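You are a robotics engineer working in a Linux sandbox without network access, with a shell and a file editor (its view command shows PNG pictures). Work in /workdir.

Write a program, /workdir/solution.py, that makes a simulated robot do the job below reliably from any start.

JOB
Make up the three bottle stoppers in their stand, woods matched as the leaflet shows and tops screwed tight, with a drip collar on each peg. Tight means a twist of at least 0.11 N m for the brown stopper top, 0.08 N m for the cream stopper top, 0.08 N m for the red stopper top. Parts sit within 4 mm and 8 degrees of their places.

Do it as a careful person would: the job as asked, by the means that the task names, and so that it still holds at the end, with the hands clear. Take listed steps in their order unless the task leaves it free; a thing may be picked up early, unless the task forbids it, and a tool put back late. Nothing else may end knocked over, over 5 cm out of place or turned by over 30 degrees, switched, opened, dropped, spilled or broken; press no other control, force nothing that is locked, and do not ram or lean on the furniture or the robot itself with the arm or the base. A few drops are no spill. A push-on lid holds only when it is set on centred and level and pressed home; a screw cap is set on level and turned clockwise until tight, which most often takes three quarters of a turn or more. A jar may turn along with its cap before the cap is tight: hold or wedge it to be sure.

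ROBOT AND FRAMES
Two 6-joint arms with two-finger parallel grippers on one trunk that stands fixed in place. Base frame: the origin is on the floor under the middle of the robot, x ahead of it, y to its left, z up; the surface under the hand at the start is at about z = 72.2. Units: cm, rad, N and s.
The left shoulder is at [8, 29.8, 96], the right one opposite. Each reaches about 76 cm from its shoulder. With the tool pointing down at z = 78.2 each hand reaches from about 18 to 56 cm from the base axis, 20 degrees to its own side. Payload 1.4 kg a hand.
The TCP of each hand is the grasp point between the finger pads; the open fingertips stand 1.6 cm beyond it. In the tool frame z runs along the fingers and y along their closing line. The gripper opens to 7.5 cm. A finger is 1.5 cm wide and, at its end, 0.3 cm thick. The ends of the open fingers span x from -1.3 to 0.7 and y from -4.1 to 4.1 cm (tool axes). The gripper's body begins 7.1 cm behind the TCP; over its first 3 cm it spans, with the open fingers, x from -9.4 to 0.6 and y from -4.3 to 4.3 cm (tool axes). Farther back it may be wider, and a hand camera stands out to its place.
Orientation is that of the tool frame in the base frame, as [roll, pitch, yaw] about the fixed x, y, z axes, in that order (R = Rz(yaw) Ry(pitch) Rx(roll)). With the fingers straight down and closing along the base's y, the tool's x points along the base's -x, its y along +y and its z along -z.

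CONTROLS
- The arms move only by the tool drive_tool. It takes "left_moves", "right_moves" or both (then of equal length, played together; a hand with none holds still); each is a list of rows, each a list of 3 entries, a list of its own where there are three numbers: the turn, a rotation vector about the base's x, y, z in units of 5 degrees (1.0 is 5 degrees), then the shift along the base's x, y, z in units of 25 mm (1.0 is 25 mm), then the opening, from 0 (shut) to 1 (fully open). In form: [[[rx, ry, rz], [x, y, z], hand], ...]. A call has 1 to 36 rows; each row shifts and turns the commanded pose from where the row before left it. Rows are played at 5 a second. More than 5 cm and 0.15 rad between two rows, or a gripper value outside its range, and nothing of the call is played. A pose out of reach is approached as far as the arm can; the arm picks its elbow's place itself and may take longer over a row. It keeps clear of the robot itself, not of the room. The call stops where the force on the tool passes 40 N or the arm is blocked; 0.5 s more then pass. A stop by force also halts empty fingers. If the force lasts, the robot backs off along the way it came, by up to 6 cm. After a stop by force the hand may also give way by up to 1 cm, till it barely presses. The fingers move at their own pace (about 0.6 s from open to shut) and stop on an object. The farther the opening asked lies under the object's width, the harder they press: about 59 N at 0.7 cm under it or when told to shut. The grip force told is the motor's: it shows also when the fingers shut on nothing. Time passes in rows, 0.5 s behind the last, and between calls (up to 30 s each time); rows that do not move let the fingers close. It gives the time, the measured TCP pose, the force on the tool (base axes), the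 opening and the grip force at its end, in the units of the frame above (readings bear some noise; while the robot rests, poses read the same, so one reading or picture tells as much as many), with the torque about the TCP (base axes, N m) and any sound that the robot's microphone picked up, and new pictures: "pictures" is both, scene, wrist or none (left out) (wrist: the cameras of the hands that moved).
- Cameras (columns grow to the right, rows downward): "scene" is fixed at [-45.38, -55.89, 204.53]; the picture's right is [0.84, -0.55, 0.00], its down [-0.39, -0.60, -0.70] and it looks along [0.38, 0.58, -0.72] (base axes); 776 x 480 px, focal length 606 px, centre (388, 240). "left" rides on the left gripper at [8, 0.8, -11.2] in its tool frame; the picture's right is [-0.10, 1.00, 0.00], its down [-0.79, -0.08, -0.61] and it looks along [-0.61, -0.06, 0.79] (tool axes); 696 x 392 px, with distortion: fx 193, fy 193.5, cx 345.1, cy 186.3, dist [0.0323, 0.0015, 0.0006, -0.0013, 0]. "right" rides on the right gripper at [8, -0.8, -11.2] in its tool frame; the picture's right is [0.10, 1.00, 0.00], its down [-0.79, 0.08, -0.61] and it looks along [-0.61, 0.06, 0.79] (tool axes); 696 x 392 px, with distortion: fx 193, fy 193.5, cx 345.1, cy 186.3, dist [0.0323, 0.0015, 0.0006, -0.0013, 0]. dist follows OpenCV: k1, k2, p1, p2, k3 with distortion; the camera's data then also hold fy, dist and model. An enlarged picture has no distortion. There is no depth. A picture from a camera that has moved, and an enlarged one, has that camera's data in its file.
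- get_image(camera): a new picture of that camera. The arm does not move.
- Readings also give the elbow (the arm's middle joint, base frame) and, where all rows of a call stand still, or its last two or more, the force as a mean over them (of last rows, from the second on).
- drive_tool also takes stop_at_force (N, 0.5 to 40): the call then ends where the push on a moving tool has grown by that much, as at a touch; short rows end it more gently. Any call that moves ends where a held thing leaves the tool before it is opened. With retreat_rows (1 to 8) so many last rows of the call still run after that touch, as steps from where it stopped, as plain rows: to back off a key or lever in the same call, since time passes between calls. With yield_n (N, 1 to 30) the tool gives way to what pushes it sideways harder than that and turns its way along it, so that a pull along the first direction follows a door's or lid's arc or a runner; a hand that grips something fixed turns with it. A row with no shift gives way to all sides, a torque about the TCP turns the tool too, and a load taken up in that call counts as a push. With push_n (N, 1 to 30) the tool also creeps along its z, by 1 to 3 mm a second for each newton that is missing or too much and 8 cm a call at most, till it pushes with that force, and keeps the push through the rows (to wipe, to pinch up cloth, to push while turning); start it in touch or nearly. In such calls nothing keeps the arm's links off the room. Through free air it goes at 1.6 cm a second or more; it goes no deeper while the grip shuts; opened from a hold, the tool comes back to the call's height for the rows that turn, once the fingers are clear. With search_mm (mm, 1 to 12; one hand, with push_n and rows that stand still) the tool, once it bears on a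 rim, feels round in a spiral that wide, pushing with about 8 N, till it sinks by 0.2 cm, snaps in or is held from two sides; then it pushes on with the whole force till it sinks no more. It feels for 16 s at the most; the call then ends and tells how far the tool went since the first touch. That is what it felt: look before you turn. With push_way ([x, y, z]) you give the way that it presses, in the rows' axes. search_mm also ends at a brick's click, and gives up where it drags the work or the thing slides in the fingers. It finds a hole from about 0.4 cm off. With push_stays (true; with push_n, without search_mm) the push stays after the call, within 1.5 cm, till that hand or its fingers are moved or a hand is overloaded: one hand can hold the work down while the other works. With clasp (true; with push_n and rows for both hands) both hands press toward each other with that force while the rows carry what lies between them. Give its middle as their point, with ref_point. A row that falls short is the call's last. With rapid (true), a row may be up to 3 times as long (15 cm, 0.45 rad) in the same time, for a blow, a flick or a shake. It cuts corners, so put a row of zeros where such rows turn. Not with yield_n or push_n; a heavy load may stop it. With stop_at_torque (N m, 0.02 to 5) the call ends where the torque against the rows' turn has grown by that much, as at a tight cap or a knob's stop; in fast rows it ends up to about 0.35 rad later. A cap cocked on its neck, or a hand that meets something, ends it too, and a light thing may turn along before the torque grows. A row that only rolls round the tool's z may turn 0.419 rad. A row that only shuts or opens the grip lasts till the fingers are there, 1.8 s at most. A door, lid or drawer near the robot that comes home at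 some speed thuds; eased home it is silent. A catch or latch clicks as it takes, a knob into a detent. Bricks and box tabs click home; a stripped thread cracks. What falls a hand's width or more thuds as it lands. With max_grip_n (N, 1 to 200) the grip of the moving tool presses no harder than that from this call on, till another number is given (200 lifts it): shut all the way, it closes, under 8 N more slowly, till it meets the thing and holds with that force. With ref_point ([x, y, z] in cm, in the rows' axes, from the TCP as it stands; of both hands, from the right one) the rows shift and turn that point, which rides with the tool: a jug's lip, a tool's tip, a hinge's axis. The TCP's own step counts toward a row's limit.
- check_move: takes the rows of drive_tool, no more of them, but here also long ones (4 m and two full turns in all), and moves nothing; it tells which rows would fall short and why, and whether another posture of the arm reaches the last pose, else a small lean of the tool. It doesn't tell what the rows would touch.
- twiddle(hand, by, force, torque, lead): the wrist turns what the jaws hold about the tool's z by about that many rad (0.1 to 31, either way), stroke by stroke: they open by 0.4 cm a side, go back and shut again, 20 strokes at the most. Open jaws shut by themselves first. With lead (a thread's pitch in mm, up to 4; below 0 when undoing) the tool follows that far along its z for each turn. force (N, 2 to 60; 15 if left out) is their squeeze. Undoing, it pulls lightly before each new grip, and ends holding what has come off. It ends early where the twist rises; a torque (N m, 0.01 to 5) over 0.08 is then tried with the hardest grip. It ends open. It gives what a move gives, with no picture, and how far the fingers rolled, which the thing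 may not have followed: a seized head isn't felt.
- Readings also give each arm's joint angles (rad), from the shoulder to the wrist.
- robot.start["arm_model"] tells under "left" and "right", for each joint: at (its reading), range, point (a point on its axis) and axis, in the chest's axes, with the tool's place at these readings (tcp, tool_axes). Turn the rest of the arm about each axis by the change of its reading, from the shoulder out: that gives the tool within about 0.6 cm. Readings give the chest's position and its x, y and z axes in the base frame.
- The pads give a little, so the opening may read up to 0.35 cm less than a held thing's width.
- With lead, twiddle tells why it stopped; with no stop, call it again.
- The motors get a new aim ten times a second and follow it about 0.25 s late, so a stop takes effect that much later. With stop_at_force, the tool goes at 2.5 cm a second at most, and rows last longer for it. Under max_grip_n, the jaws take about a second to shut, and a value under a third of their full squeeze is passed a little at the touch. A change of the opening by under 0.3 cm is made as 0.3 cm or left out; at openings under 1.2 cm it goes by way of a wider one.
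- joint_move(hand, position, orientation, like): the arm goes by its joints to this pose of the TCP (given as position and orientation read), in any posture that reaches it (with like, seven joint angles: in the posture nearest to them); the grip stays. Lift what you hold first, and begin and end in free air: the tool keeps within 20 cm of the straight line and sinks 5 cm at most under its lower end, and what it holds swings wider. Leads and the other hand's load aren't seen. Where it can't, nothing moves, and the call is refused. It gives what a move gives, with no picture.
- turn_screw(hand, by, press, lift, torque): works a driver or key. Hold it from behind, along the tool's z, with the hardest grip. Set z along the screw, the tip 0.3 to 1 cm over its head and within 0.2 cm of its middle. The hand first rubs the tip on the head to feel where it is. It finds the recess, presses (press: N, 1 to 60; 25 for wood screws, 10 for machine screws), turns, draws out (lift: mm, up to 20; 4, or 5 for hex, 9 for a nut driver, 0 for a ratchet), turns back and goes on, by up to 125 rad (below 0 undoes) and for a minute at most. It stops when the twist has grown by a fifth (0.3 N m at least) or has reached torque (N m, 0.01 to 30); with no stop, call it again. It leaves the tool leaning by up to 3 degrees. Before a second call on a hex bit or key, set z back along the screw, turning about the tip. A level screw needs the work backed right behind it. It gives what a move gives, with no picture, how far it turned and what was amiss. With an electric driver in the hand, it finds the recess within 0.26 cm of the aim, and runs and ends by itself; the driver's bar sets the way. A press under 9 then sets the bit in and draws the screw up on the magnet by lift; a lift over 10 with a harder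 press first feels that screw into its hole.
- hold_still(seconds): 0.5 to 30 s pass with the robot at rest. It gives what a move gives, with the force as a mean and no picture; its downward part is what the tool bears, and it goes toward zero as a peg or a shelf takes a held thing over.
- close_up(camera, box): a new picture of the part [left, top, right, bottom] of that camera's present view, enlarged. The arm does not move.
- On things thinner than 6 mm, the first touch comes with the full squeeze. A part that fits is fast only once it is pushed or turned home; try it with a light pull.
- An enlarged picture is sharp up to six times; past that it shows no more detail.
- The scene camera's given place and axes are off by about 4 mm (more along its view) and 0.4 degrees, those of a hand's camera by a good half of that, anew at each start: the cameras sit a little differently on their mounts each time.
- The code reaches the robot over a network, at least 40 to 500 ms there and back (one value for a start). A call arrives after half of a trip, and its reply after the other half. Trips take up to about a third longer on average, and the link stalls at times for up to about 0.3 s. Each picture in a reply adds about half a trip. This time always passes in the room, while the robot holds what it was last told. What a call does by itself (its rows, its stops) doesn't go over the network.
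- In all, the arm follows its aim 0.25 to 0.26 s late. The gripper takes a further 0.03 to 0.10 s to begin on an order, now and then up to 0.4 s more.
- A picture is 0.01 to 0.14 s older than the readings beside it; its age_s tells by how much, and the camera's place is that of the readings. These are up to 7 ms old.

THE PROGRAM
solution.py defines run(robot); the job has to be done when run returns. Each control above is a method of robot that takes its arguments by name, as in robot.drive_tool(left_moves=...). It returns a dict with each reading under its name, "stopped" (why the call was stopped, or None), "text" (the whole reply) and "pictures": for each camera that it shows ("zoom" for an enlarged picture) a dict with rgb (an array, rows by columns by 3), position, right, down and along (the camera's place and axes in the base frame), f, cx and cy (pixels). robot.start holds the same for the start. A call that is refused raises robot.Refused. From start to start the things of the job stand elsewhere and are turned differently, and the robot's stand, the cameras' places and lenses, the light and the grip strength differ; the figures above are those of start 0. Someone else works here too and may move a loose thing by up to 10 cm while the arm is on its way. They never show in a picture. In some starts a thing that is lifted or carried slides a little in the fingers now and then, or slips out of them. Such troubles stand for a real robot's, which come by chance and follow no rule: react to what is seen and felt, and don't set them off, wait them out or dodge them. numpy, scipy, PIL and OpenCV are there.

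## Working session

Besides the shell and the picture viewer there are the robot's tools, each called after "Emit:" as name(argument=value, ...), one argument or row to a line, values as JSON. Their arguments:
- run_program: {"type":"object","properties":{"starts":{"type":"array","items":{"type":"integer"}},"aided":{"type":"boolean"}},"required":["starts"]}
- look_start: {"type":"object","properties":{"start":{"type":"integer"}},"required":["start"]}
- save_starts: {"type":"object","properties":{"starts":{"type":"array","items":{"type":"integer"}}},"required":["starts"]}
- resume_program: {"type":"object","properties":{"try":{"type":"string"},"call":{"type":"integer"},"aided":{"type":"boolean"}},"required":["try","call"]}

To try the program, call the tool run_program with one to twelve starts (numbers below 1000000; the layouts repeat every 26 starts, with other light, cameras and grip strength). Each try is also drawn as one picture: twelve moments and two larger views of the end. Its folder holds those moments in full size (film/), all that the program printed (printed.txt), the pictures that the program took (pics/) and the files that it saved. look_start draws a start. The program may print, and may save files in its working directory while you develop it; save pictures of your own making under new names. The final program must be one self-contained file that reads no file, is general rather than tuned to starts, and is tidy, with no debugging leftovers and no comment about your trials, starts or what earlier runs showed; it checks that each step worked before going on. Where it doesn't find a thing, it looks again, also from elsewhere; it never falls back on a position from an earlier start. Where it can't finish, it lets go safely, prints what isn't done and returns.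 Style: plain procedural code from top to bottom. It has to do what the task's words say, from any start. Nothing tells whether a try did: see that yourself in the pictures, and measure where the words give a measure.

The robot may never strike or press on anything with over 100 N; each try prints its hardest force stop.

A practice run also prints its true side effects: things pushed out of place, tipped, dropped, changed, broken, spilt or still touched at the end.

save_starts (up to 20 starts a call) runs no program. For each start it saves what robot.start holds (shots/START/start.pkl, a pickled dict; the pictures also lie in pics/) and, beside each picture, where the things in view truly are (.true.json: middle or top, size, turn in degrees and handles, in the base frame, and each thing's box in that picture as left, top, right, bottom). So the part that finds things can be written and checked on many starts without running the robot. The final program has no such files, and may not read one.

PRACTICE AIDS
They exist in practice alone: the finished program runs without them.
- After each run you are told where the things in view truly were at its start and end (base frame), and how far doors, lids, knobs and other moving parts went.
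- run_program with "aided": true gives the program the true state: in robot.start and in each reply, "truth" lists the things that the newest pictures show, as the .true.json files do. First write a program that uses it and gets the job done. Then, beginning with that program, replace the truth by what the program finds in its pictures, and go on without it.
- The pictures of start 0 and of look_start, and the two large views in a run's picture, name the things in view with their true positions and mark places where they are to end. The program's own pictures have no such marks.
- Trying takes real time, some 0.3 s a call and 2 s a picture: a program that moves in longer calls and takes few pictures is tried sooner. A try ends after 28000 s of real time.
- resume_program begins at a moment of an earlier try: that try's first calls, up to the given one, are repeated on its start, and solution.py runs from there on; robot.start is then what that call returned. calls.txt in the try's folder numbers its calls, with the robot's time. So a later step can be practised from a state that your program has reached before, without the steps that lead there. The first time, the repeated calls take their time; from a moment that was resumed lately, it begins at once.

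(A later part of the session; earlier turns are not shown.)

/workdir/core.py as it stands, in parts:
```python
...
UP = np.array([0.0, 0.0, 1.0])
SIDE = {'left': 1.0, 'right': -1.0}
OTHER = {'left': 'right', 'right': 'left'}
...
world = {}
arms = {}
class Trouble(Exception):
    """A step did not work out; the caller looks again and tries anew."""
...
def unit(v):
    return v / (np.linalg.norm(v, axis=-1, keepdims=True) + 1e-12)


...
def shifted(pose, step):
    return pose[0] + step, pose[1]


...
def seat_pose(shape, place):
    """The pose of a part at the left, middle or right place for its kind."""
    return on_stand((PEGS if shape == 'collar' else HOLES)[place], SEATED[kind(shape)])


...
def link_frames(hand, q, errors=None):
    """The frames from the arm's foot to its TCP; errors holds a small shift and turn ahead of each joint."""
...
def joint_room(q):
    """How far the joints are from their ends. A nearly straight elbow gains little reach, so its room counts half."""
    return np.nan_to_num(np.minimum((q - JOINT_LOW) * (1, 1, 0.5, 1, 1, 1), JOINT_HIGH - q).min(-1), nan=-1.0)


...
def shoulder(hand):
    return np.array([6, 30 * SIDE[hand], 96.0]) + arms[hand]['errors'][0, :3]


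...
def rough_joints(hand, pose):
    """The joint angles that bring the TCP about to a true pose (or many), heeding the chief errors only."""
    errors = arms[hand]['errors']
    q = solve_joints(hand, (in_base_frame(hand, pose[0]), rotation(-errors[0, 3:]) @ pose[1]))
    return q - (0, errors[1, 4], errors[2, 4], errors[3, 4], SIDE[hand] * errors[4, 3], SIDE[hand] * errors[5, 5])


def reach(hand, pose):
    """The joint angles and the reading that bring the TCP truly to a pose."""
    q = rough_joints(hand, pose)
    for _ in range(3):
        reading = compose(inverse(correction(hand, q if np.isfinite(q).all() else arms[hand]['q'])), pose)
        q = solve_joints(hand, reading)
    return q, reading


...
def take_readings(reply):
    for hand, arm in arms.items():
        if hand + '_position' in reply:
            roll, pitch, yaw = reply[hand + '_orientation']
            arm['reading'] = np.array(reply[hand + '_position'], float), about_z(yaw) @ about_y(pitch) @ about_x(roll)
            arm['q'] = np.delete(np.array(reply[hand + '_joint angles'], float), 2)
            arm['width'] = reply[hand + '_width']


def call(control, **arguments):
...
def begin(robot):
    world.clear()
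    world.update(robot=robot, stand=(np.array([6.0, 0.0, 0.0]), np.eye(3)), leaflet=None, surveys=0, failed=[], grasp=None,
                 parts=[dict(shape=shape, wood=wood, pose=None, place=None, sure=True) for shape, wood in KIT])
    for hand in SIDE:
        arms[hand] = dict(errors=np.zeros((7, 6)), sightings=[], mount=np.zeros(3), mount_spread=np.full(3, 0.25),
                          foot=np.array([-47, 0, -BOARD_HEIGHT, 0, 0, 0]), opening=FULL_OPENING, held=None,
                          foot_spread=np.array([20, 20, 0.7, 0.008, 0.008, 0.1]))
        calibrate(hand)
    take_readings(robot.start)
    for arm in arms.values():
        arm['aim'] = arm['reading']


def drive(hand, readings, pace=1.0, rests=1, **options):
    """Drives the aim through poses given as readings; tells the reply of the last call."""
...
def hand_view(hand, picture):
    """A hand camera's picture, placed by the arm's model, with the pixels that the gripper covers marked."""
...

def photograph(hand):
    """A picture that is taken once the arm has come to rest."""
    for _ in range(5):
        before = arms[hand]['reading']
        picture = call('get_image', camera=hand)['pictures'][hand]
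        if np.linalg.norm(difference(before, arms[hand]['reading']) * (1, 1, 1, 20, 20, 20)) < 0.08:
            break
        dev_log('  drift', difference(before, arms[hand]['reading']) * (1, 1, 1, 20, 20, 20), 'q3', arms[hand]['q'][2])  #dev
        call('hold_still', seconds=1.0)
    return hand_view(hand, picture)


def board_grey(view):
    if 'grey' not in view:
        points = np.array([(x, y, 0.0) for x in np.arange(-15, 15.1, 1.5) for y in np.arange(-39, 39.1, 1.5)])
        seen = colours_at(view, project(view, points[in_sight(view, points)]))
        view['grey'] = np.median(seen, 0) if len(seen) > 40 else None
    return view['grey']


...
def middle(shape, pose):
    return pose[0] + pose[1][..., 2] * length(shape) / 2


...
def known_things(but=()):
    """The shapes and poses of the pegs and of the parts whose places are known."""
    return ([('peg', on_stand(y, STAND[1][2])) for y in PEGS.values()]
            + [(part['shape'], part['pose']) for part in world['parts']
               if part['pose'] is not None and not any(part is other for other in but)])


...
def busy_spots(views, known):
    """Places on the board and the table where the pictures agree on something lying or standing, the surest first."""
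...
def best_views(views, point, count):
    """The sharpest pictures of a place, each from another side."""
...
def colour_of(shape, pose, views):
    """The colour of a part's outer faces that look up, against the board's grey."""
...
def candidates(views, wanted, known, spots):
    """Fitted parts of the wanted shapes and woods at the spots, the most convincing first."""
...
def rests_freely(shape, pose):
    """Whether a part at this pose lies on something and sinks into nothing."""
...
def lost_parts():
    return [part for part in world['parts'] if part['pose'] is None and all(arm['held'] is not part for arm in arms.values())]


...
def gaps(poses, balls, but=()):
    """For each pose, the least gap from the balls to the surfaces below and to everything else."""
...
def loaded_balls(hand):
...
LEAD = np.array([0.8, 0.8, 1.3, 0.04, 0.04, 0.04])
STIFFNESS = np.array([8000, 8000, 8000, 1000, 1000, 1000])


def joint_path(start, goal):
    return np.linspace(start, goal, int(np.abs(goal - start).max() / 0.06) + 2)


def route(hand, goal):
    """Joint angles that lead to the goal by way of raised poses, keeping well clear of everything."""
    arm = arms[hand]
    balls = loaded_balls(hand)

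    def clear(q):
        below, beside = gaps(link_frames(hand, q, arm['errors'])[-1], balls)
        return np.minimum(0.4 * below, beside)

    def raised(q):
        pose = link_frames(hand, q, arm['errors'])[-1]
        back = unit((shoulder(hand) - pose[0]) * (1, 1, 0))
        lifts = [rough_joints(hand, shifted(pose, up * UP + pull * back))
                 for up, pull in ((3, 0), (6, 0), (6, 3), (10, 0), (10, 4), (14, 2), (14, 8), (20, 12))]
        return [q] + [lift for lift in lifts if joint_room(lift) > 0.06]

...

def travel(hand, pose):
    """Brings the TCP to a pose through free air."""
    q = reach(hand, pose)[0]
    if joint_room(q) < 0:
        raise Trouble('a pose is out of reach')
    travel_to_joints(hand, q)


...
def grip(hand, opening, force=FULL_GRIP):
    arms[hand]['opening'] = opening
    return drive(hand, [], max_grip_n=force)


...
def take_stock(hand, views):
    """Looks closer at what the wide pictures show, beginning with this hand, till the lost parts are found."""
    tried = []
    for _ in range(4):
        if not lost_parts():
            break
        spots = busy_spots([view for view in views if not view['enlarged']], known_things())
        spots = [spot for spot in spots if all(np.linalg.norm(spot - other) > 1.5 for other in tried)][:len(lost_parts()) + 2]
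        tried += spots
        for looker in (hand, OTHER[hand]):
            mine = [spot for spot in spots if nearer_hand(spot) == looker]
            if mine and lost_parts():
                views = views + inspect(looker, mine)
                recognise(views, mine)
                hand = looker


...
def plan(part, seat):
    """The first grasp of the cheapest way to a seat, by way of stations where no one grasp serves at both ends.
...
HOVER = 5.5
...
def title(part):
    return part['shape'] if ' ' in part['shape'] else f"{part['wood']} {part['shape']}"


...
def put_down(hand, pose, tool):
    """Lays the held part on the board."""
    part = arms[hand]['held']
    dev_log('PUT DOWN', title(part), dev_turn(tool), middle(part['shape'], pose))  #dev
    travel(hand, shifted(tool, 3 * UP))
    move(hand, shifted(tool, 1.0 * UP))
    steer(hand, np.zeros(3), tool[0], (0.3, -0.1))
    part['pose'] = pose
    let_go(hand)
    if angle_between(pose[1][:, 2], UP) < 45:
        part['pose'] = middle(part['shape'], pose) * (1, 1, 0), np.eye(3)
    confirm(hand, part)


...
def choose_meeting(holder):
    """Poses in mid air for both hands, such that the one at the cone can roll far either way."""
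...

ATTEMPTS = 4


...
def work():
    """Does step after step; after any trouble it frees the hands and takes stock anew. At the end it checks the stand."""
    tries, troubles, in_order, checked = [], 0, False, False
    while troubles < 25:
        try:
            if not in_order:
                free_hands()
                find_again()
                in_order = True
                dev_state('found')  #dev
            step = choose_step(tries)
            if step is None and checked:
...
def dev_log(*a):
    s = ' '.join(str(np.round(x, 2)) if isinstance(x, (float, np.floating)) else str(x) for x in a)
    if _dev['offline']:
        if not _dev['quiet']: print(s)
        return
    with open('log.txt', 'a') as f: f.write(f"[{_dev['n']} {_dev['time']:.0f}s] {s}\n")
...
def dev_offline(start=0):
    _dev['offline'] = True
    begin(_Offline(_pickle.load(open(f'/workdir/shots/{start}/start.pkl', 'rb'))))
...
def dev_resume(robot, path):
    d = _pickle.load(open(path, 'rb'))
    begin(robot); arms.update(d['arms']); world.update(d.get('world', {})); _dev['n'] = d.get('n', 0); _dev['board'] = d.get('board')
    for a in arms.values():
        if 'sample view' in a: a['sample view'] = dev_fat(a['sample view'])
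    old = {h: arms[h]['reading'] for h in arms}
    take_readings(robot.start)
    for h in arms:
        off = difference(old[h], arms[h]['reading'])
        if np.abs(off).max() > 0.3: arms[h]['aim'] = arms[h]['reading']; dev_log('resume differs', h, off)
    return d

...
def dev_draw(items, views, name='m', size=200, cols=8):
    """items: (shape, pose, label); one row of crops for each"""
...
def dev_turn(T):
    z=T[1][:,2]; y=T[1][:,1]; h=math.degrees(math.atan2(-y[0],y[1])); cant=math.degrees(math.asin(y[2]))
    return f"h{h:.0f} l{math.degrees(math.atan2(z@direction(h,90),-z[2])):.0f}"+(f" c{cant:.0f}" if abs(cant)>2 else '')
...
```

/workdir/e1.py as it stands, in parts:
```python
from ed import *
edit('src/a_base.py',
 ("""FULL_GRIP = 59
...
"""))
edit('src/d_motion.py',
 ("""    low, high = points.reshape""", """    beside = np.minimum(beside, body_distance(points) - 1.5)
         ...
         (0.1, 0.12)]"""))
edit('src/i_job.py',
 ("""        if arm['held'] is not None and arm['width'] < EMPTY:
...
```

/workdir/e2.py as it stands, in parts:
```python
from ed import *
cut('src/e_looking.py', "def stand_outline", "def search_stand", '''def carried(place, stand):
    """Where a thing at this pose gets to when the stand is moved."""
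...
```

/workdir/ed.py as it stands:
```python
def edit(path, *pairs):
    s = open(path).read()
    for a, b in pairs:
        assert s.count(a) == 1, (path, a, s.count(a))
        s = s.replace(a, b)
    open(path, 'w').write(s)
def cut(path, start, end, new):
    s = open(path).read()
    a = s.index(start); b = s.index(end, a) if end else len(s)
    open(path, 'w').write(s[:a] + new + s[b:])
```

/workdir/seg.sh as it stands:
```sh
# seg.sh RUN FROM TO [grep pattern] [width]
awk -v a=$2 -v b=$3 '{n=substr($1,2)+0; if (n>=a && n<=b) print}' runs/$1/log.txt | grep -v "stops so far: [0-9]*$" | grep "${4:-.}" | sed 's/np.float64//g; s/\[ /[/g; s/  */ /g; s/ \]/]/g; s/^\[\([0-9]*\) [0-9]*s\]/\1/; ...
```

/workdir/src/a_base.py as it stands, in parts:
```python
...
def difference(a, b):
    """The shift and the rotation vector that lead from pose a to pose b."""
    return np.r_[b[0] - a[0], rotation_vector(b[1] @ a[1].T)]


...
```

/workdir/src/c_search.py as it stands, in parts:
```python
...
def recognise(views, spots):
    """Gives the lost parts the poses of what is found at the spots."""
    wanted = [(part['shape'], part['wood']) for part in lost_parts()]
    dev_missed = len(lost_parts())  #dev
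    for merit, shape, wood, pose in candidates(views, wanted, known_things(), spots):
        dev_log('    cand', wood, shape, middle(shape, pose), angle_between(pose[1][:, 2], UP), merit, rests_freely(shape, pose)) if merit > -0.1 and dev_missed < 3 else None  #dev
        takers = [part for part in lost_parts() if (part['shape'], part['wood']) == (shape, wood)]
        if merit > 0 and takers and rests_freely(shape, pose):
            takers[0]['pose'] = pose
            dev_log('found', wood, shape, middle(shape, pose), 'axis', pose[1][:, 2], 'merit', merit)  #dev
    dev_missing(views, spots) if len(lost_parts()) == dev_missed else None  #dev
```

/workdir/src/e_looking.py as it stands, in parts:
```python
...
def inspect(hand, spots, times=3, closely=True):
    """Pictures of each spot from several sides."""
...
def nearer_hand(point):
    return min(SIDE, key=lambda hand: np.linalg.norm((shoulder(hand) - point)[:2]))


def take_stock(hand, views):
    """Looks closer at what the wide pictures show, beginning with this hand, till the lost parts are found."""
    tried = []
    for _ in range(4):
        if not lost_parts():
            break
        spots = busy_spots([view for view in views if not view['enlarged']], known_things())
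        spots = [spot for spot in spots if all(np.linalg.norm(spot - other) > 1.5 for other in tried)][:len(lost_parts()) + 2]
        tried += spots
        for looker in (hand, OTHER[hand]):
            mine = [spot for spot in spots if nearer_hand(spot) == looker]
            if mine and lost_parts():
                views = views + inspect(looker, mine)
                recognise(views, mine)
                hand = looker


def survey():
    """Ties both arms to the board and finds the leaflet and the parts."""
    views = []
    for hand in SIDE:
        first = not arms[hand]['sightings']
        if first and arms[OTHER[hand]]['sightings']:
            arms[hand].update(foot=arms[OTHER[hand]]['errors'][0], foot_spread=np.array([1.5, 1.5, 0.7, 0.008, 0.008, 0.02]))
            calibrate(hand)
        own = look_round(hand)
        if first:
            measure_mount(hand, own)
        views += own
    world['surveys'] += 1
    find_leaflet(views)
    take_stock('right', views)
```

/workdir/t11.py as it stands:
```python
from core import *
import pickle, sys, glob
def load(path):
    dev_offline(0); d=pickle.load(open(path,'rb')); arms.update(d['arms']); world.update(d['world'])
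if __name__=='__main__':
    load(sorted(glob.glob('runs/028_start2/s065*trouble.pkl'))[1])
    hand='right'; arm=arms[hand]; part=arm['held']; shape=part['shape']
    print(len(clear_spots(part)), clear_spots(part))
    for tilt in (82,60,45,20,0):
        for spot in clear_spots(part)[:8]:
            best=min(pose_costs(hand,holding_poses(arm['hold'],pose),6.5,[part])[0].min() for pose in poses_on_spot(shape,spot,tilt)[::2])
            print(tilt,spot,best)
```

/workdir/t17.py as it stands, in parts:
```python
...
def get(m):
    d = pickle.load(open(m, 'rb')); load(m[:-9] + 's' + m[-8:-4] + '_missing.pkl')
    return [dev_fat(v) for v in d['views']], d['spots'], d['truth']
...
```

```bash
cd /workdir && python - <<'E'
from ed import *
cut('src/d_motion.py','def route(hand, goal):','def travel(hand, pose):','''def raised(hand, q):
    """Joint angles over these: with the tool shifted up and back, or else with the whole arm swung up."""
    pose = link_frames(hand, q, arms[hand]['errors'])[-1]
    back = unit((shoulder(hand) - pose[0]) * (1, 1, 0))
    lifts = [rough_joints(hand, shifted(pose, up * UP + pull * back))
             for up, pull in ((3, 0), (6, 0), (6, 3), (10, 0), (10, 4), (14, 2), (14, 8), (20, 12))]
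    swings = [q + angle * np.array([0, -1, elbow, wrist, 0, 0])
              for angle in (0.1, 0.25) for elbow, wrist in ((0, 0), (0.5, 0), (0, 0.7))]
    return [q] + [lift for lift in lifts + swings if joint_room(lift) > min(0.06, joint_room(q) - 0.01)]


def route(hand, goal):
    """Joint angles that lead to the goal by way of raised poses, and how much the room on the way is short of ample."""
    arm = arms[hand]
    balls = loaded_balls(hand)

    def clear(q):
        below, beside = gaps(link_frames(hand, q, arm['errors'])[-1], balls)
        return np.minimum(0.4 * below, beside)

    def fault(a, b):
        path = joint_path(a, b)
        places, room = link_frames(hand, path, arm['errors'])[-1][0], clear(path)
        wanted = np.min([gap - 0.15 + 0.2 * np.linalg.norm((places - place) * (1.5, 1.5, 0.2), axis=1)
                         for place, gap in ends], 0)
        return max(0.0, (np.minimum(wanted, 3.0) - room).max()) + GRAZE * (room < np.minimum(wanted, 0.7) - 0.4).any()

    ends = [(link_frames(hand, q, arm['errors'])[-1][0], clear(q)) for q in (arm['q'], goal)]
    ups = [(q, fault(arm['q'], q)) for q in raised(hand, arm['q'])]
    downs = [(q, fault(q, goal)) for q in raised(hand, goal)]
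    ways = [(f + g, np.abs(np.diff([arm['q'], a, b, goal], axis=0)).max(1).sum() / 30, a, b) for a, f in ups for b, g in downs]
    least, stops, short = math.inf, None, GRAZE
    for at_ends, way, a, b in sorted(ways, key=lambda way: way[0] + way[1]):
        if at_ends + way < least:
            faults = at_ends + fault(a, b)
            if faults + way < least:
                least, stops, short = faults + way, [arm['q'], a, b, goal], faults
    dev_log('  route', hand, short, min(clear(joint_path(a, b)).min() for a, b in zip(stops, stops[1:])), [gap for _, gap in ends]) if short > 0.2 else None  #dev
    if short >= GRAZE:
        raise Trouble('there is no clear way for the arm')
    return stops, short


def travel_to_joints(hand, goal):
    """Follows a route, slowly where it is narrow."""
    stops, short = route(hand, goal)
    readings = []
    for a, b in zip(stops, stops[1:]):
        if np.abs(a - b).max() > 1e-6:
            readings += list(zip(*link_frames(hand, joint_path(a, b)[1:])[-1]))
    if readings:
        drive(hand, readings, 1.0 if short < 0.4 else 0.4)


''')
edit('src/d_motion.py',("STIFFNESS = np.array([8000, 8000, 8000, 1000, 1000, 1000])\n","STIFFNESS = np.array([8000, 8000, 8000, 1000, 1000, 1000])\n# What a route counts as being short of room where it may touch something.\nGRAZE = 10.0\n"))
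E
cat ed.py; python build.py; cat core.py | head -20; cat > t24.py <<'E'
from t11 import *
import time
for path in ('runs/039_start26/s0666_trouble.pkl','runs/039_start26/s0866_trouble.pkl'):
    load(path); hand='left'; arm=arms[hand]
    holding,grasp=choose_meeting(hand)
    t=time.time(); print(route(hand,reach(hand,holding)[0]),time.time()-t)
load(glob.glob('runs/039_start40/s0539*')[0])
part=[p for p in world['parts'] if p['shape']=='brown top'][0]
way=plan(part,seat_pose('brown top','left')); hand=way['hand']; arms[hand]['opening']=way['opening']
print(dev_turn(way['pose']), way['pose'][0], world['leaflet'][0])
t=time.time(); print(route(hand,reach(hand,shifted(way['pose'],HOVER*UP))[0]),time.time()-t)
E
python t24.py
```

```text
def edit(path, *pairs):
    s = open(path).read()
    for a, b in pairs:
        assert s.count(a) == 1, (path, a, s.count(a))
        s = s.replace(a, b)
    open(path, 'w').write(s)
def cut(path, start, end, new):
    s = open(path).read()
    a = s.index(start); b = s.index(end, a) if end else len(s)
    open(path, 'w').write(s[:a] + new + s[b:])
"""Makes up three bottle stoppers in their stand and puts a drip collar on each peg.

Lengths are in cm. Unless said otherwise, places are in the board frame: its origin is the middle of the
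parts board's top face, x points away from the robot, y to its left and z up. The hand cameras tie each
arm to that frame: every picture of the board, rack and stand refines a model of the arm's errors.
"""
import itertools
import math

import cv2
import numpy as np
from scipy.spatial.transform import Rotation

UP = np.array([0.0, 0.0, 1.0])
SIDE = {'left': 1.0, 'right': -1.0}
OTHER = {'left': 'right', 'right': 'left'}

# The robot's joint ranges. The elbow stays short of straight, where the reckoned force is not to be trusted.
JOINT_LOW = np.array([-2.58, -1.53, 0.48, -1.535, 0.035, -2.059])
JOINT_HIGH = np.array([3.01, 2.05, 3.05, 1.535, 3.106, 2.059])
meeting [ 32.  -6. 105. -90.  90.] 0.54 0.56
([array([ 0.57,  1.  ,  0.67,  1.35,  1.24, -1.76]), array([ 0.57,  0.75,  0.67,  1.35,  1.24, -1.76]), array([0.04, 0.04, 2.  , 1.03, 0.37, 1.51]), array([0.04, 0.04, 2.  , 1.03, 0.37, 1.51])], np.float64(0.0)) 0.4620070457458496
meeting [ 32.  -2. 110. -90.  90.] 0.47 0.51
  route left 0.21 1.28 [np.float64(1.2839157553527198), np.float64(12.547483940392889)]
([array([ 0.52,  0.93,  0.73,  1.37,  1.38, -1.67]), array([ 0.52,  0.68,  0.73,  1.37,  1.38, -1.67]), array([ 0.18, -0.19,  2.32, -0.48,  0.35,  1.54]), array([ 0.18, -0.19,  2.32, -0.48,  0.35,  1.54])], np.float64(0.2111898217881465)) 0.5918126106262207
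h75 l44 c-20 [18.79  4.38  1.64] [26.29 -3.44 -0.57]
  route right 0.73 0.31 [np.float64(3.8460189066201034), np.float64(0.7495382634988763)]
([array([0.4 , 0.76, 1.13, 0.86, 1.8 , 0.58]), array([0.4 , 0.76, 1.13, 0.86, 1.8 , 0.58]), array([ 0.4 ,  1.06,  0.72,  0.49,  1.17, -0.9 ]), array([ 0.4 ,  1.31,  0.59,  0.49,  1.17, -0.9 ])], np.float64(0.727697913170753)) 0.27095460891723633
```

```bash
cd /workdir && for f in runs/03[1359]_*/log.txt; do grep -A14 "PUT DOWN" $f | grep "PUT DOWN\|confirm" | awk -v f=$(basename $(dirname $f)) '/PUT DOWN/{p=$0;next} p{print f, p, "||", $0; p=""}'; done | sed 's/np.float64//g; s/\[[0-9]* [0-9]*s\]//g; s/\[ */[/g; s/  */ /g; s/PUT DOWN//; s/confirm [a-z]* [a-z]*//; s/err \[[^]]*\]//; s/_start/_/' | grep -v "/[0-3]$" | cut -c1-170; grep -h "PUT DOWN" runs/03[1359]_*/log.txt | wc -l
```

```text
031_0  cream top h60 l10 c-10 [-10.72 -0.52 1.7 ] ||  [(0.84), (0.21)] 79 moved [0.26 0.01 0.04]  tilt 89.7/90
031_14  cream top h45 l-1 c3 [-11.39 -35.39 1.7 ] ||  [(0.9), (0.33)] 59 moved [-0.15 0.19 0.01]  tilt 90.2/90
031_14  brown top h76 l46 c-12 [-11.24 -1.41 1.91] ||  [(0.73), (0.43)] 75 moved [-0.21 0.17 -0.26]  tilt 73.3/73
031_16  brown top h-132 l-39 c-13 [-11.34 -35.34 1.91] ||  [(0.67), (0.11)] 45 moved [-0.09 -0.25 -0.26]  tilt 70.4/72
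031_16  cream top h60 l-30 c20 [-11.28 -35.48 1.7 ] ||  [(0.06), (0.1)] 40 moved [0.47 -0.57 -0.04]  tilt 89.5/90
031_17  steel cone h70 l23 c-3 [-11.19 34.28 1.26] ||  [(0.3)] 140 moved [0.02 -0.47 0.05]  tilt 92.8/76
031_20  cream top h50 l36 c-8 [-10.72 -6.52 1.7 ] ||  [(0.79), (0.29)] 79 moved [-0.27 0.25 -0.04]  tilt 89.7/90
031_25  cream top h-0 l37 c3 [-10.86 -28.47 1.7 ] ||  [(0.72), (0.26)] 79 moved [-0.36 0.08 -0.05]  tilt 90.3/90
033_10  steel cone h89 l27 [9. 34.25 1.26] ||  [(0.41)] 136 moved [0.04 -0.47 0.08]  tilt 89.4/76
033_3  steel cone h75 l13 [-1.19 34.28 1.26] ||  [(0.23)] 138 moved [-0.2 -0.47 -0.06]  tilt 103.7/76
033_4  brown top h67 l20 [-11.24 -3.41 1.91] ||  [(0.8), (0.28)] 77 moved [-0.03 0.16 -0.34]  tilt 74.4/74
033_4  cream top h-76 l13 [-11.14 -34.47 1.7 ] ||  [(0.9), (0.32)] 55 moved [-0.13 0.11 -0.07]  tilt 90.4/90
033_9  brown top h24 l20 c-3 [-10.59 11.24 1.91] ||  [(0.72), (0.12)] 65 moved [0.08 -0.57 -0.12]  tilt 77.2/78
035_11  cream top h-75 l5 [-10.86 -7.53 1.7 ] ||  [(0.83), (0.2)] 79 moved [0.03 0.11 0.04]  tilt 90.0/90
035_12  loose brown stopper h75 l-20 [-9.95 12.92 1.65] ||  stopper [(0.55)] 161 moved [0.27 -0.16 -0.27]  tilt 82.4/82
035_12  cream top h-17 l33 c5 [-10.86 1.53 1.7 ] ||  [(0.68), (0.3)] 58 moved [1.15 -0.27 -0.04]  tilt 90.0/90
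035_15  cream top h60 l14 [-11.28 -35.48 1.7 ] ||  [(0.83), (0.24)] 59 moved [-0.18 -0.26 0.05]  tilt 98.4/100
035_18  brown top h61 l21 c2 [-11.24 -21.41 1.91] ||  [(0.75), (0.25)] 76 moved [-0.31 0.41 -0.42]  tilt 78.6/78
035_19  brown ring h-159 l-31 [-11.03 -8.98 1.29] ||  [(0.62)] 44 moved [-0.01 -0.12 0.06]  tilt 0.1/180
035_19  cream top h120 l34 c-8 [-10.72 10.52 1.7 ] ||  [(0.79), (0.31)] 59 moved [-0.36 -0.24 -0.08]  tilt 90.8/90
035_21  brown top h129 l-16 [-11.24 7.41 1.91] ||  [(0.72), (0.26)] 64 moved [-0.33 -0.27 -0.29]  tilt 72.2/74
035_21  cream top h-60 l-23 [-11.28 7.48 1.7 ] ||  [(0.92), (0.41)] 54 moved [0.12 -0.05 -0.11]  tilt 89.4/90
035_23  red top h58 l-10 [-11.15 -35.26 1.68] ||  [(0.39), (0.39)] 69 moved [-0.13 0.14 -0.23]  tilt 80.0/87
035_24  steel cone h-106 l29 c-2 [-10.81 11.7 1.24] ||  [(0.51)] 142 moved [-0.07 0.04 -0.1 ]  tilt 75.0/76
039_26  steel cone h-59 l18 c-3 [-10.64 34.37 1.24] ||  [(0.56)] 126 moved [0.27 0.1 -0.04]  tilt 78.0/76
039_26  brown top h-124 l22 c-6 [-11.24 -1.41 1.91] ||  [(0.62), (0.24)] 65 moved [-0.35 0.31 -0.2 ]  tilt 77.2/78
039_26  cream top h61 l10 c-10 [-10.72 -0.52 1.7 ] ||  [(0.17), (0.06)] 79 moved [1.34 -0.64 -0.14]  tilt 85.5/90
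039_27  brown top h67 l26 [-11.24 -11.41 1.91] ||  [(0.76), (0.38)] 75 moved [-0.34 0.24 -0.3 ]  tilt 74.6/74
039_27  cream top h-30 l35 c10 [-11.48 -14.72 1.7 ] ||  [(0.75), (0.36)] 57 moved [0.21 0.04 -0. ]  tilt 90.6/90
039_31  cream top h-105 l-6 [-10.86 -24.47 1.7 ] ||  [(0.88), (0.39)] 57 moved [-0.16 0.01 -0.01]  tilt 89.6/90
039_40  cream top h-60 l4 c-3 [-11.28 -0.52 1.7 ] ||  [(0.9), (0.28)] 59 moved [-0.11 -0.04 -0.05]  tilt 90.2/90
039_40  brown top h72 l50 c-20 [-11.24 32.59 1.91] ||  [(0.7), (0.43)] 79 moved [0.18 0.11 -0.28]  tilt 78.1/78
039_42  brown top h-133 l-39 c-13 [-11.34 -35.34 1.91] ||  [(0.67), (0.25)] 49 moved [-0.17 0.24 -0.23]  tilt 71.1/73
039_42  cream top h75 l-29 c10 [-11.14 -35.53 1.7 ] ||  [(0.9), (0.39)] 58 moved [-0.75 0.29 0.01]  tilt 89.2/90
039_43  steel cone h54 l37 [-11.36 4.37 1.24] ||  [(0.57)] 138 moved [0.22 0.03 -0.06]  tilt 75.1/76
039_43  cream top h31 l29 [-11.48 6.72 1.7 ] ||  [(0.78), (0.37)] 59 moved [-0.06 -0.07 -0.09]  tilt 90.6/90
039_46  cream top h53 l41 c-7 [-10.72 -6.52 1.7 ] ||  [(0.1), (0.14)] 79 moved [-0.29 0.01 -0.01]  tilt 88.5/90
039_51  cream top h-16 l52 [-10.86 -28.47 1.7 ] ||  [(0.73), (0.32)] 56 moved [-0.22 -0.13 0.01]  tilt 89.8/90
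77
```

```bash
cd /workdir && python - <<'E'
from ed import *
cut('src/b_vision.py','def photograph(hand):','def board_grey','''def camera_offset(hand, picture):
    """Where a picture's given place lies from the tool as it was last read."""
    position, axes = arms[hand]['reading']
    return (picture['position'] - position) @ axes


def photograph(hand):
    """A picture that is taken once the arm has come to rest."""
    for _ in range(5):
        picture = call('get_image', camera=hand)['pictures'][hand]
        if np.linalg.norm(camera_offset(hand, picture) - arms[hand]['camera']) < 0.08:
            break
        dev_log('  drift', camera_offset(hand, picture) - arms[hand]['camera'], 'q3', arms[hand]['q'][2])  #dev
        call('hold_still', seconds=1.0)
    return hand_view(hand, picture)


''')
edit('src/a_base.py',("""    for arm in arms.values():
        arm['aim'] = arm['reading']
""","""    for hand, arm in arms.items():
        arm.update(aim=arm['reading'], camera=camera_offset(hand, robot.start['pictures'][hand]))
"""))
edit('src/i_job.py',("ATTEMPTS = 4\n","# How often a step is tried, and after how many troubles in all the job is given up.\nATTEMPTS = 7\nTROUBLES = 35\n"),("troubles < 25","troubles < TROUBLES"))
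edit('src/h_screwing.py',("""    for _ in range(3):
        grip(holder, 0)""","""    for _ in range(4):
        grip(holder, 0)"""))
edit('dev.py',("    begin(robot); arms.update(d['arms']);","    begin2(robot); cams = {h: arms[h].get('camera') for h in arms}; arms.update(d['arms']); [arms[h].setdefault('camera', cams[h]) for h in arms];"))
open('dev.py','a').write('''
def begin2(robot):
    start = robot.start
    class R:
        Refused = robot.Refused
    R.start = dict(start, pictures={h: dict(position=np.zeros(3)) for h in SIDE})
    begin(R); world['robot'] = robot
    for h in SIDE: arms[h]['camera'] = np.array([8, 0.8 * SIDE[h], -11.2])
''')
E
python build.py; python - <<'E'
from core import *
for s in (0,3,7,12,20):
    dev_offline(s); print(arms['left']['camera'],arms['right']['camera'])
E
```

```text
[  7.94   0.76 -11.12] [  7.95  -0.75 -11.2 ]
[  7.9    0.72 -11.11] [  7.96  -0.78 -11.21]
[  7.92   0.8  -11.11] [  7.95  -0.79 -11.19]
[  7.92   0.75 -11.16] [  7.95  -0.75 -11.21]
[  7.95   0.82 -11.1 ] [  7.98  -0.77 -11.2 ]
```

```bash
cd /workdir && python - <<'E'
from t11 import *
import pickle
for run in ('039_start26','039_start27','039_start40','039_start51'):
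    O={'left':[],'right':[]}
    for f in sorted(glob.glob(f'runs/{run}/k*.pkl')):
        d=pickle.load(open(f,'rb')); v=d['view'] if 'view' in d else d
        O[v['hand']].append((v['given'][0]-v['reading'][0])@v['reading'][1])
    for h in O:
        o=np.array(O[h]); m=np.median(o,0); print(run,h,len(o),m,np.percentile(np.linalg.norm(o-m,axis=1),[20,50,80,90,97]))
E
```

```text
039_start26 left 61 [  7.99   0.77 -11.13] [0.05 0.06 0.1  0.13 0.17]
039_start26 right 6 [  7.95  -0.78 -11.2 ] [0.02 0.04 0.08 0.1  0.11]
039_start27 left 38 [  8.     0.75 -11.13] [0.03 0.05 0.07 0.08 0.1 ]
039_start27 right 23 [  7.95  -0.78 -11.21] [0.02 0.04 0.05 0.08 0.08]
039_start40 left 33 [  8.02   0.8  -11.15] [0.02 0.03 0.07 0.12 0.14]
039_start40 right 29 [  7.96  -0.77 -11.21] [0.02 0.04 0.07 0.09 0.1 ]
039_start51 left 29 [  8.02   0.74 -11.13] [0.04 0.05 0.09 0.09 0.18]
039_start51 right 31 [  7.96  -0.79 -11.2 ] [0.02 0.04 0.05 0.07 0.1 ]
```

```bash
cd /workdir && python - <<'E'
from ed import *
cut('src/b_vision.py','def camera_offset(hand, picture):','def board_grey','''def photograph(hand):
    """A picture that is taken once the arm has come to rest."""
    for _ in range(5):
        before = arms[hand]['reading']
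        call('hold_still', seconds=0.5)
        if np.linalg.norm(difference(before, arms[hand]['reading']) * (1, 1, 1, 20, 20, 20)) < 0.2:
            break
        dev_log('  drift', difference(before, arms[hand]['reading']) * (1, 1, 1, 20, 20, 20), 'q3', arms[hand]['q'][2])  #dev
    return hand_view(hand, call('get_image', camera=hand)['pictures'][hand])


''')
edit('src/a_base.py',("""    for hand, arm in arms.items():
        arm.update(aim=arm['reading'], camera=camera_offset(hand, robot.start['pictures'][hand]))
""","""    for arm in arms.values():
        arm['aim'] = arm['reading']
"""))
edit('dev.py',("    begin2(robot); cams = {h: arms[h].get('camera') for h in arms}; arms.update(d['arms']); [arms[h].setdefault('camera', cams[h]) for h in arms];","    begin(robot); arms.update(d['arms']);"))
cut('dev.py','\ndef begin2',None,'')
E
python build.py; sh seg.sh 039_start26 0 270 'found\|cand\|TROUBLE\|STEP\|leaflet\|missing\|hold\|gripped' 150 | head -70
```

```text
34 leaflet [26.11 -8.84 -.09] 28.73 11
49 found red collar [-9.61 -16.11 .97] axis [-.01 -. 1.] merit .32
49 found cream cream top [14.17 -17.46 1.72] axis [.31 .95 .] merit .27
82 found red ring [-13.35 22.74 .79] axis [.01 -. 1.] merit .3
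82 found brown ring [4.6 31.44 .83] axis [-. -. 1.] merit .29
82 found cream ring [1.85 37.94 .94] axis [-.01 -.01 1.] merit .29
82 found red red top [-11.42 -4.95 1.83] axis [-.02 -. 1.] merit .27
82 found steel cone [-7.24 19.23 3.88] axis [-. .01 1.] merit .25
82 found steel cone [11.8 24.67 3.96] axis [-. -.01 1.] merit .22
82 found steel cone [-2.07 27.31 4.] axis [-.01 -. 1.] merit .21
82 found brown brown top [19.09 9.23 .4] axis [-.83 .47 .3] merit .11
143 STEP 0 right steel cone
151 gripped 2.37 of 2.48 waist [.01 -.04 1.]
152 TROUBLE the left arm was stopped: stopped in row 4 (left hand): the held thing left the tool; the commanded pose is now the measured one
163 cand steel cone [-5.81 28.42 1.42] 77.85 .16 True
163 found steel cone [-5.81 28.42 1.42] axis [-.93 .3 .21] merit .16
257 leaflet [26.01 -8.86 -.09] 31.93 12
269 cand red collar [ 3.3 -36.23 .95] .78 .32 True
269 found red collar [ 3.3 -36.23 .95] axis [. .01 1.] merit .32
269 cand red collar [ 3.3 -36.23 .95] .78 .32 False
269 STEP 0 middle steel cone
```

```bash
cd /workdir && cat t17.py; sed -n 120,140p dev.py; ls -la runs/039_*/m*.pkl | awk '{print $5,$9}'
```

```text
from core import *
from core import _dev
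from t11 import load
import pickle, glob, sys
def get(m):
    d = pickle.load(open(m, 'rb')); load(m[:-9] + 's' + m[-8:-4] + '_missing.pkl')
    return [dev_fat(v) for v in d['views']], d['spots'], d['truth']
if __name__ == '__main__':
    views, spots, T = get(sys.argv[1])
    print(len(views), spots, [title(p) for p in lost_parts()])
    wanted = [(p['shape'], p['wood']) for p in lost_parts()]
    C = candidates(views, wanted, known_things(), spots)
    for c in C[:6]: print(round(c[0], 2), c[1], c[2], middle(c[1], c[3]), c[3][1][:, 2], colour_of(c[1], c[3], best_views(views, middle(c[1], c[3]), 4)), rests_freely(c[1], c[3]))
    dev_draw([(c[1], c[3], f'{c[0]:.2f}') for c in C[:3]], views, cols=6)
    except Exception: return ''
def dev_keep(name, view, **data):
    if _dev['offline']: return
    v = dev_slim(view)
    try: T = dev_truth()
    except Exception: T = None
    dev_save('k%04d_%s' % (_dev['n'], name), dict(data, view=v, truth=T))

def dev_missing(views, spots):
    if _dev['offline'] or _dev.get('missing', 0) > 3: return
    _dev['missing'] = _dev.get('missing', 0) + 1
    dev_state('missing')
    try: T = dev_truth()
    except Exception: T = None
    dev_save('m%04d' % _dev['n'], dict(views=[dev_slim(v) for v in views], spots=spots, truth=T))
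4635623 runs/039_start26/m0096.pkl
5059765 runs/039_start26/m0106.pkl
5873970 runs/039_start26/m0122.pkl
6441888 runs/039_start26/m0133.pkl
4712180 runs/039_start28/m0083.pkl
5173182 runs/039_start28/m0094.pkl
5673801 runs/039_start31/m0092.pkl
478546 runs/039_start46/m0282.pkl
617991 runs/039_start51/m0660.pkl
```

```bash
cd /workdir && cat > t25.py <<'E'
from t17 import *
for m in sys.argv[1:]:
    views,spots,T=get(m)
    wide=[v for v in views if not v['enlarged']]
    print(m,len(views),len(wide),[title(p) for p in lost_parts()],'tried',np.array(spots))
    S=busy_spots(wide,known_things()); V=world['vote']
    print([(np.round(s[:2],1).tolist(), round(float(V[int(round((s[0]+18.5)*4)),int(round((s[1]+52)*4))]),2)) for s in S[:12]])
    C=candidates(views,[(p['shape'],p['wood']) for p in lost_parts()],known_things(),spots)
    print([(round(c[0],2),c[1],np.round(middle(c[1],c[3]),1).tolist()) for c in C[:3]])
    cv2.imwrite('v/vote_%s.png'%m[-8:-4],cv2.resize(np.uint8(np.clip(V[::-1,::-1]*100,0,255)),None,fx=2,fy=2))
E
python t25.py runs/039_start26/m0096.pkl runs/039_start26/m0133.pkl runs/039_start28/m0083.pkl runs/039_start28/m0094.pkl runs/039_start31/m0092.pkl runs/039_start46/m0282.pkl runs/039_start51/m0660.pkl | sed 's/np.float64//g'
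```

```text
runs/039_start26/m0096.pkl 63 30 ['red collar'] tried [[31.75 12.25  0.2 ]
 [ 7.   25.5   1.4 ]]
[([2.8, -35.2], 2.83), ([31.8, 12.2], 1.72), ([11.8, -16.8], 1.46), ([-18.5, -43.5], 1.25), ([9.0, 25.2], 1.12), ([-1.2, 28.2], 1.03), ([18.0, 11.8], 0.92), ([21.5, -40.0], 0.92), ([8.0, 14.8], 0.85), ([-8.0, 18.2], 0.78), ([0.0, 24.2], 0.72), ([-12.2, -3.0], 0.7)]
[]
runs/039_start26/m0133.pkl 89 39 ['red collar'] tried [[ 8.25 14.75  1.4 ]
 [ 2.25 27.75  1.4 ]]
[([2.5, -35.2], 2.81), ([31.8, 12.0], 1.8), ([11.8, -17.0], 1.45), ([-18.5, -43.5], 1.34), ([9.8, 24.8], 1.09), ([-1.5, 28.2], 1.04), ([18.0, 11.8], 1.03), ([21.2, -40.0], 0.88), ([8.2, 14.5], 0.86), ([2.8, 28.0], 0.73), ([-8.0, 18.2], 0.71), ([-12.0, -2.8], 0.66)]
[]
runs/039_start28/m0083.pkl 53 27 ['brown top'] tried [[-18.5  41.5   0.2]]
[([-11.2, -17.5], 2.53), ([-18.5, -44.0], 1.45), ([-18.5, 41.5], 1.41), ([0.8, 37.8], 1.22), ([-14.2, -43.5], 1.15), ([7.8, 32.8], 0.98), ([17.5, -46.2], 0.76), ([13.8, -46.0], 0.73), ([-16.5, 29.0], 0.72), ([6.5, 25.2], 0.72), ([-18.5, 27.5], 0.72), ([29.8, 23.0], 0.69)]
[]
runs/039_start28/m0094.pkl 60 30 ['brown top'] tried [[-18.5  -44.     0.2 ]
 [-14.25 -43.5    0.2 ]]
[([-10.0, -16.2], 2.44), ([-18.5, 41.5], 1.41), ([-18.5, -44.5], 1.38), ([0.8, 37.8], 1.22), ([7.8, 32.8], 0.98), ([-13.0, -27.8], 0.97), ([-11.5, -24.8], 0.88), ([-16.5, 29.0], 0.72), ([6.5, 25.2], 0.72), ([-18.5, 27.5], 0.72), ([29.8, 23.0], 0.69), ([14.8, -45.8], 0.69)]
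[]
runs/039_start31/m0092.pkl 61 28 ['red top'] tried [[24.5  19.25  0.2 ]]
[([13.0, -12.8], 2.49), ([28.5, 16.5], 1.84), ([17.2, -12.8], 1.79), ([31.0, 12.8], 1.61), ([-18.5, -43.8], 1.22), ([0.8, -30.5], 1.18), ([29.5, 20.5], 1.16), ([11.2, 34.8], 1.16), ([12.0, 37.5], 1.08), ([13.2, 39.8], 1.07), ([-1.0, 26.5], 0.98), ([31.5, 23.0], 0.92)]
[]
runs/039_start46/m0282.pkl 6 3 ['brown top'] tried [[-10.77  -7.26   1.88]]
[([-5.8, -6.0], 2.61), ([17.8, -6.2], 1.41), ([-0.2, -46.8], 1.38), ([-18.5, 1.5], 1.26), ([-18.5, -7.2], 1.19), ([-18.5, -2.2], 1.12), ([1.5, -39.8], 1.1), ([13.2, -7.2], 0.88), ([10.0, -3.8], 0.82), ([-18.5, 15.5], 0.8), ([12.2, -4.5], 0.74), ([-18.5, 28.2], 0.71)]
[]
runs/039_start51/m0660.pkl 6 3 ['red collar'] tried [[  6.18 -31.83   0.99]]
[([7.0, -21.8], 3.01), ([-5.5, -42.8], 1.7), ([0.5, -42.8], 1.55), ([-18.5, -36.0], 1.21), ([2.2, -16.2], 1.13), ([31.5, -28.0], 1.01), ([-1.5, -46.5], 0.84), ([9.2, -44.8], 0.84), ([-18.5, -19.0], 0.79), ([12.8, -48.5], 0.78), ([13.8, -52.0], 0.74), ([29.0, -43.2], 0.73)]
[]
```

```bash
cd /workdir && cat > t26.py <<'E'
from t17 import *
items=[]
for m in sys.argv[1:]:
    views,spots,T=get(m)
    wide=[v for v in views if not v['enlarged']]
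    S=busy_spots(wide,known_things())[:1]
    near=best_views(views,S[0],4)
    print(m,S,[(v['enlarged'],np.round(v['eye'][0]).tolist(),round(v['focal'][0])) for v in near])
    C=candidates(views,[(p['shape'],p['wood']) for p in lost_parts()],known_things(),S)
    print([(round(c[0],2),c[1],np.round(middle(c[1],c[3]),1).tolist(),colour_of(c[1],c[3],near), rests_freely(c[1],c[3])) for c in C[:3]])
    dev_draw([(c[1], c[3], f'{c[0]:.2f}') for c in C[:1]], near, name='r'+m[-8:-4], cols=4)
cv2.imwrite('v/m.png',np.vstack([cv2.imread('v/r%s.png'%m[-8:-4]) for m in sys.argv[1:]]))
E
python t26.py runs/039_start26/m0096.pkl runs/039_start28/m0083.pkl runs/039_start31/m0092.pkl | sed 's/np.float64//g'; sh seg.sh 039_start28 0 106 'found\|cand' 120 | tail -6;  sh seg.sh 039_start31 0 107 'found\|cand' 120 | tail -6
```

```text
runs/039_start26/m0096.pkl [array([  2.75, -35.25,   1.4 ])] [(True, [-3.0, -21.0, 29.0], 1006), (True, [-17.0, -8.0, 22.0], 1161), (True, [-22.0, -27.0, 22.0], 904), (True, [-22.0, 11.0, 22.0], 430)]
[((0.21), 'collar', [3.5, -36.4, 0.9], array([ 0.82,  0.28, -0.59], dtype=float32), np.True_)]
runs/039_start28/m0083.pkl [array([-11.25, -17.5 ,   1.4 ])] [(True, [-19.0, -22.0, 26.0], 586), (True, [-7.0, -43.0, 29.0], 539), (True, [-5.0, -22.0, 29.0], 567), (False, [-14.0, -12.0, 31.0], 193)]
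[((0.19), 'brown top', [-10.2, -15.6, 1.7], array([ 0.34,  0.25, -0.73], dtype=float32), np.True_), ((-0.16), 'brown top', [-10.6, -15.8, 2.1], array([ 0.32,  0.25, -0.7 ], dtype=float32), np.True_), ((-0.19), 'brown top', [-10.0, -15.8, 1.7], array([ 0.32,  0.22, -0.63], dtype=float32), np.False_)]
runs/039_start31/m0092.pkl [array([ 13.  , -12.75,   1.4 ])] [(True, [7.0, -20.0, 26.0], 631), (True, [-3.0, -5.0, 29.0], 858), (True, [-6.0, -30.0, 29.0], 479), (False, [-6.0, -11.0, 28.0], 193)]
[((0.2), 'red top', [14.2, -12.6, 1.8], array([ 0.78,  0.22, -0.51], dtype=float32), np.True_), ((-0.08), 'red top', [13.9, -12.7, 2.5], array([ 0.77,  0.22, -0.51], dtype=float32), np.True_), ((-0.18), 'red top', [14.3, -12.6, 1.7], array([ 0.74,  0.23, -0.6 ], dtype=float32), np.True_)]
74 found cream ring [-4.67 3.72 .95] axis [.01 -. 1.] merit .34
74 found steel cone [-11.99 23.82 4.03] axis [-.01 -.01 1.] merit .33
74 found steel cone [1.65 38.21 3.95] axis [. -. 1.] merit .29
74 found steel cone [7.6 34.08 4.06] axis [. -. 1.] merit .22
106 cand brown brown top [-1.14 -15.58 1.56] 74.56 .21 True
106 found brown brown top [-1.14 -15.58 1.56] axis [-.88 .4 .27] merit .21
83 found red ring [-15.13 35.85 .81] axis [. -.01 1.] merit .35
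83 found cream ring [-3.62 36.23 .91] axis [-.01 -.02 1.] merit .33
83 found steel cone [14.05 19.64 4.01] axis [.01 -. 1.] merit .26
83 found steel cone [11.18 36.02 3.99] axis [.01 .01 1.] merit .2
107 cand red red top [14.18 -12.62 1.82] .83 .2 True
107 found red red top [14.18 -12.62 1.82] axis [-.01 . 1.] merit .2
```

View /workdir/v/m.png

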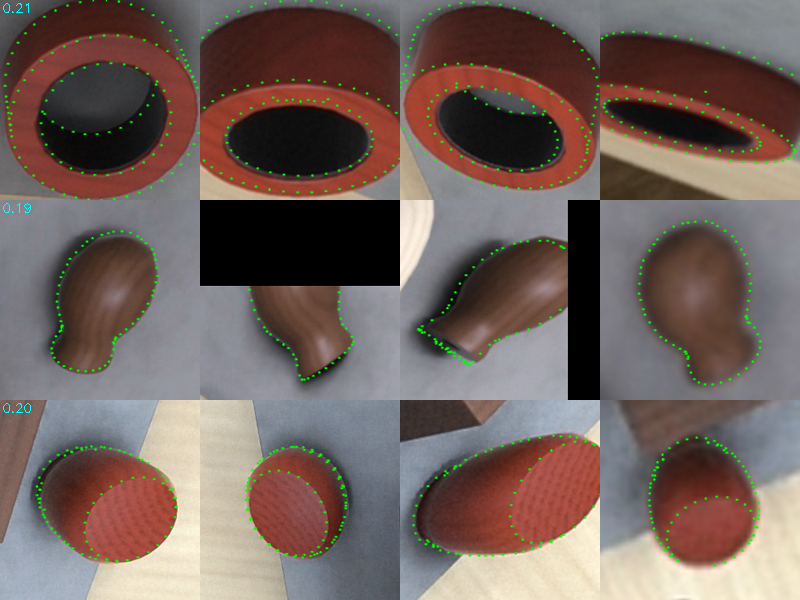

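```bash
cd /workdir && python - <<'E'
from ed import *
cut('src/e_looking.py','def take_stock(hand, views):','def survey():','''def take_stock(hand, views):
    """Looks closer at what the wide pictures show, beginning with this hand, till the lost parts are found."""
    visited = []
    for _ in range(5):
        if not lost_parts():
            break
        spots = busy_spots([view for view in views if not view['enlarged']], known_things())
        fresh = [all(np.linalg.norm(spot - other) > 1.5 for other in visited) for spot in spots]
        recognise(views, [spot for spot, new in zip(spots[:len(lost_parts()) + 1], fresh) if not new])
        spots = list(itertools.compress(spots, fresh))[:len(lost_parts()) + 2]
        visited += spots
        for looker in (hand, OTHER[hand]):
            mine = [spot for spot in spots if nearer_hand(spot) == looker]
            if mine and lost_parts():
                views = views + inspect(looker, mine)
                recognise(views, mine)
                hand = looker


''')
edit('src/c_search.py',("if len(lost_parts()) == dev_missed else None","if spots and len(lost_parts()) == dev_missed else None"))
E
python build.py; for s in 27 28 31 38 40 42 43 46 51; do grep -h "peck [2-9]" runs/039_start$s/log.txt | wc -l; done | tr '\n' ' '; sh seg.sh 039_start28 186 241 'peck\|  at\|entry\|hold' 150
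```

```text
0 4 2 1 3 0 0 0 0 196 hold brown ring .75 62 slid [-.01 .05 .03] [-.07 -.55 .07] err [.06 -.05 .03] tilt .7/0 ray [-.04 -.97 -.23]
199 hold brown ring .71 62 slid [-.02 .03 -.01] [.04 .04 -.04] err [-.02 -.14 .11] tilt .2/1 ray [-.05 -.97 -.24]
200 entry .67 57 [.04 -.01 .03] nominal [.05 -.19 -.01]
203 hold brown ring .79 62 slid [-.01 .01 .01] [.01 -. -.01] err [-.09 -.17 .05] tilt .3/1 ray [-.05 -.97 -.25]
204 entry .61 53 [.03 -.04 .04] nominal [-.01 -.23 .02]
207 peck 0 from [.09 -.06 .63]
208 at [.86 -.05 -.03]
209 at [.87 -.01 .09]
210 at [.85 -.04 .06]
211 at [.66 -.04 .06]
215 peck 1 from [-.21 -.03 .54]
216 at [.45 -.1 -.02]
217 at [.45 -.02 .08]
218 at [.44 -.06 .14]
219 at [.12 -.02 .06]
223 hold brown ring .72 62 slid [-.03 -.02 .01] [.01 -.04 -.01] err [-.04 -.14 .05] tilt .1/1 ray [-.05 -.97 -.24]
224 entry .64 57 [.04 -.03 .03] nominal [.04 -.17 .01]
226 peck 2 from [-.36 -.18 .18]
227 at [.26 -.2 .03]
228 at [.27 -.08 .11]
229 at [.23 -.14 .1]
230 at [.12 -.13 .08]
235 peck 3 from [-.15 .1 .73]
236 at [-.01 .11 -1.23]
```

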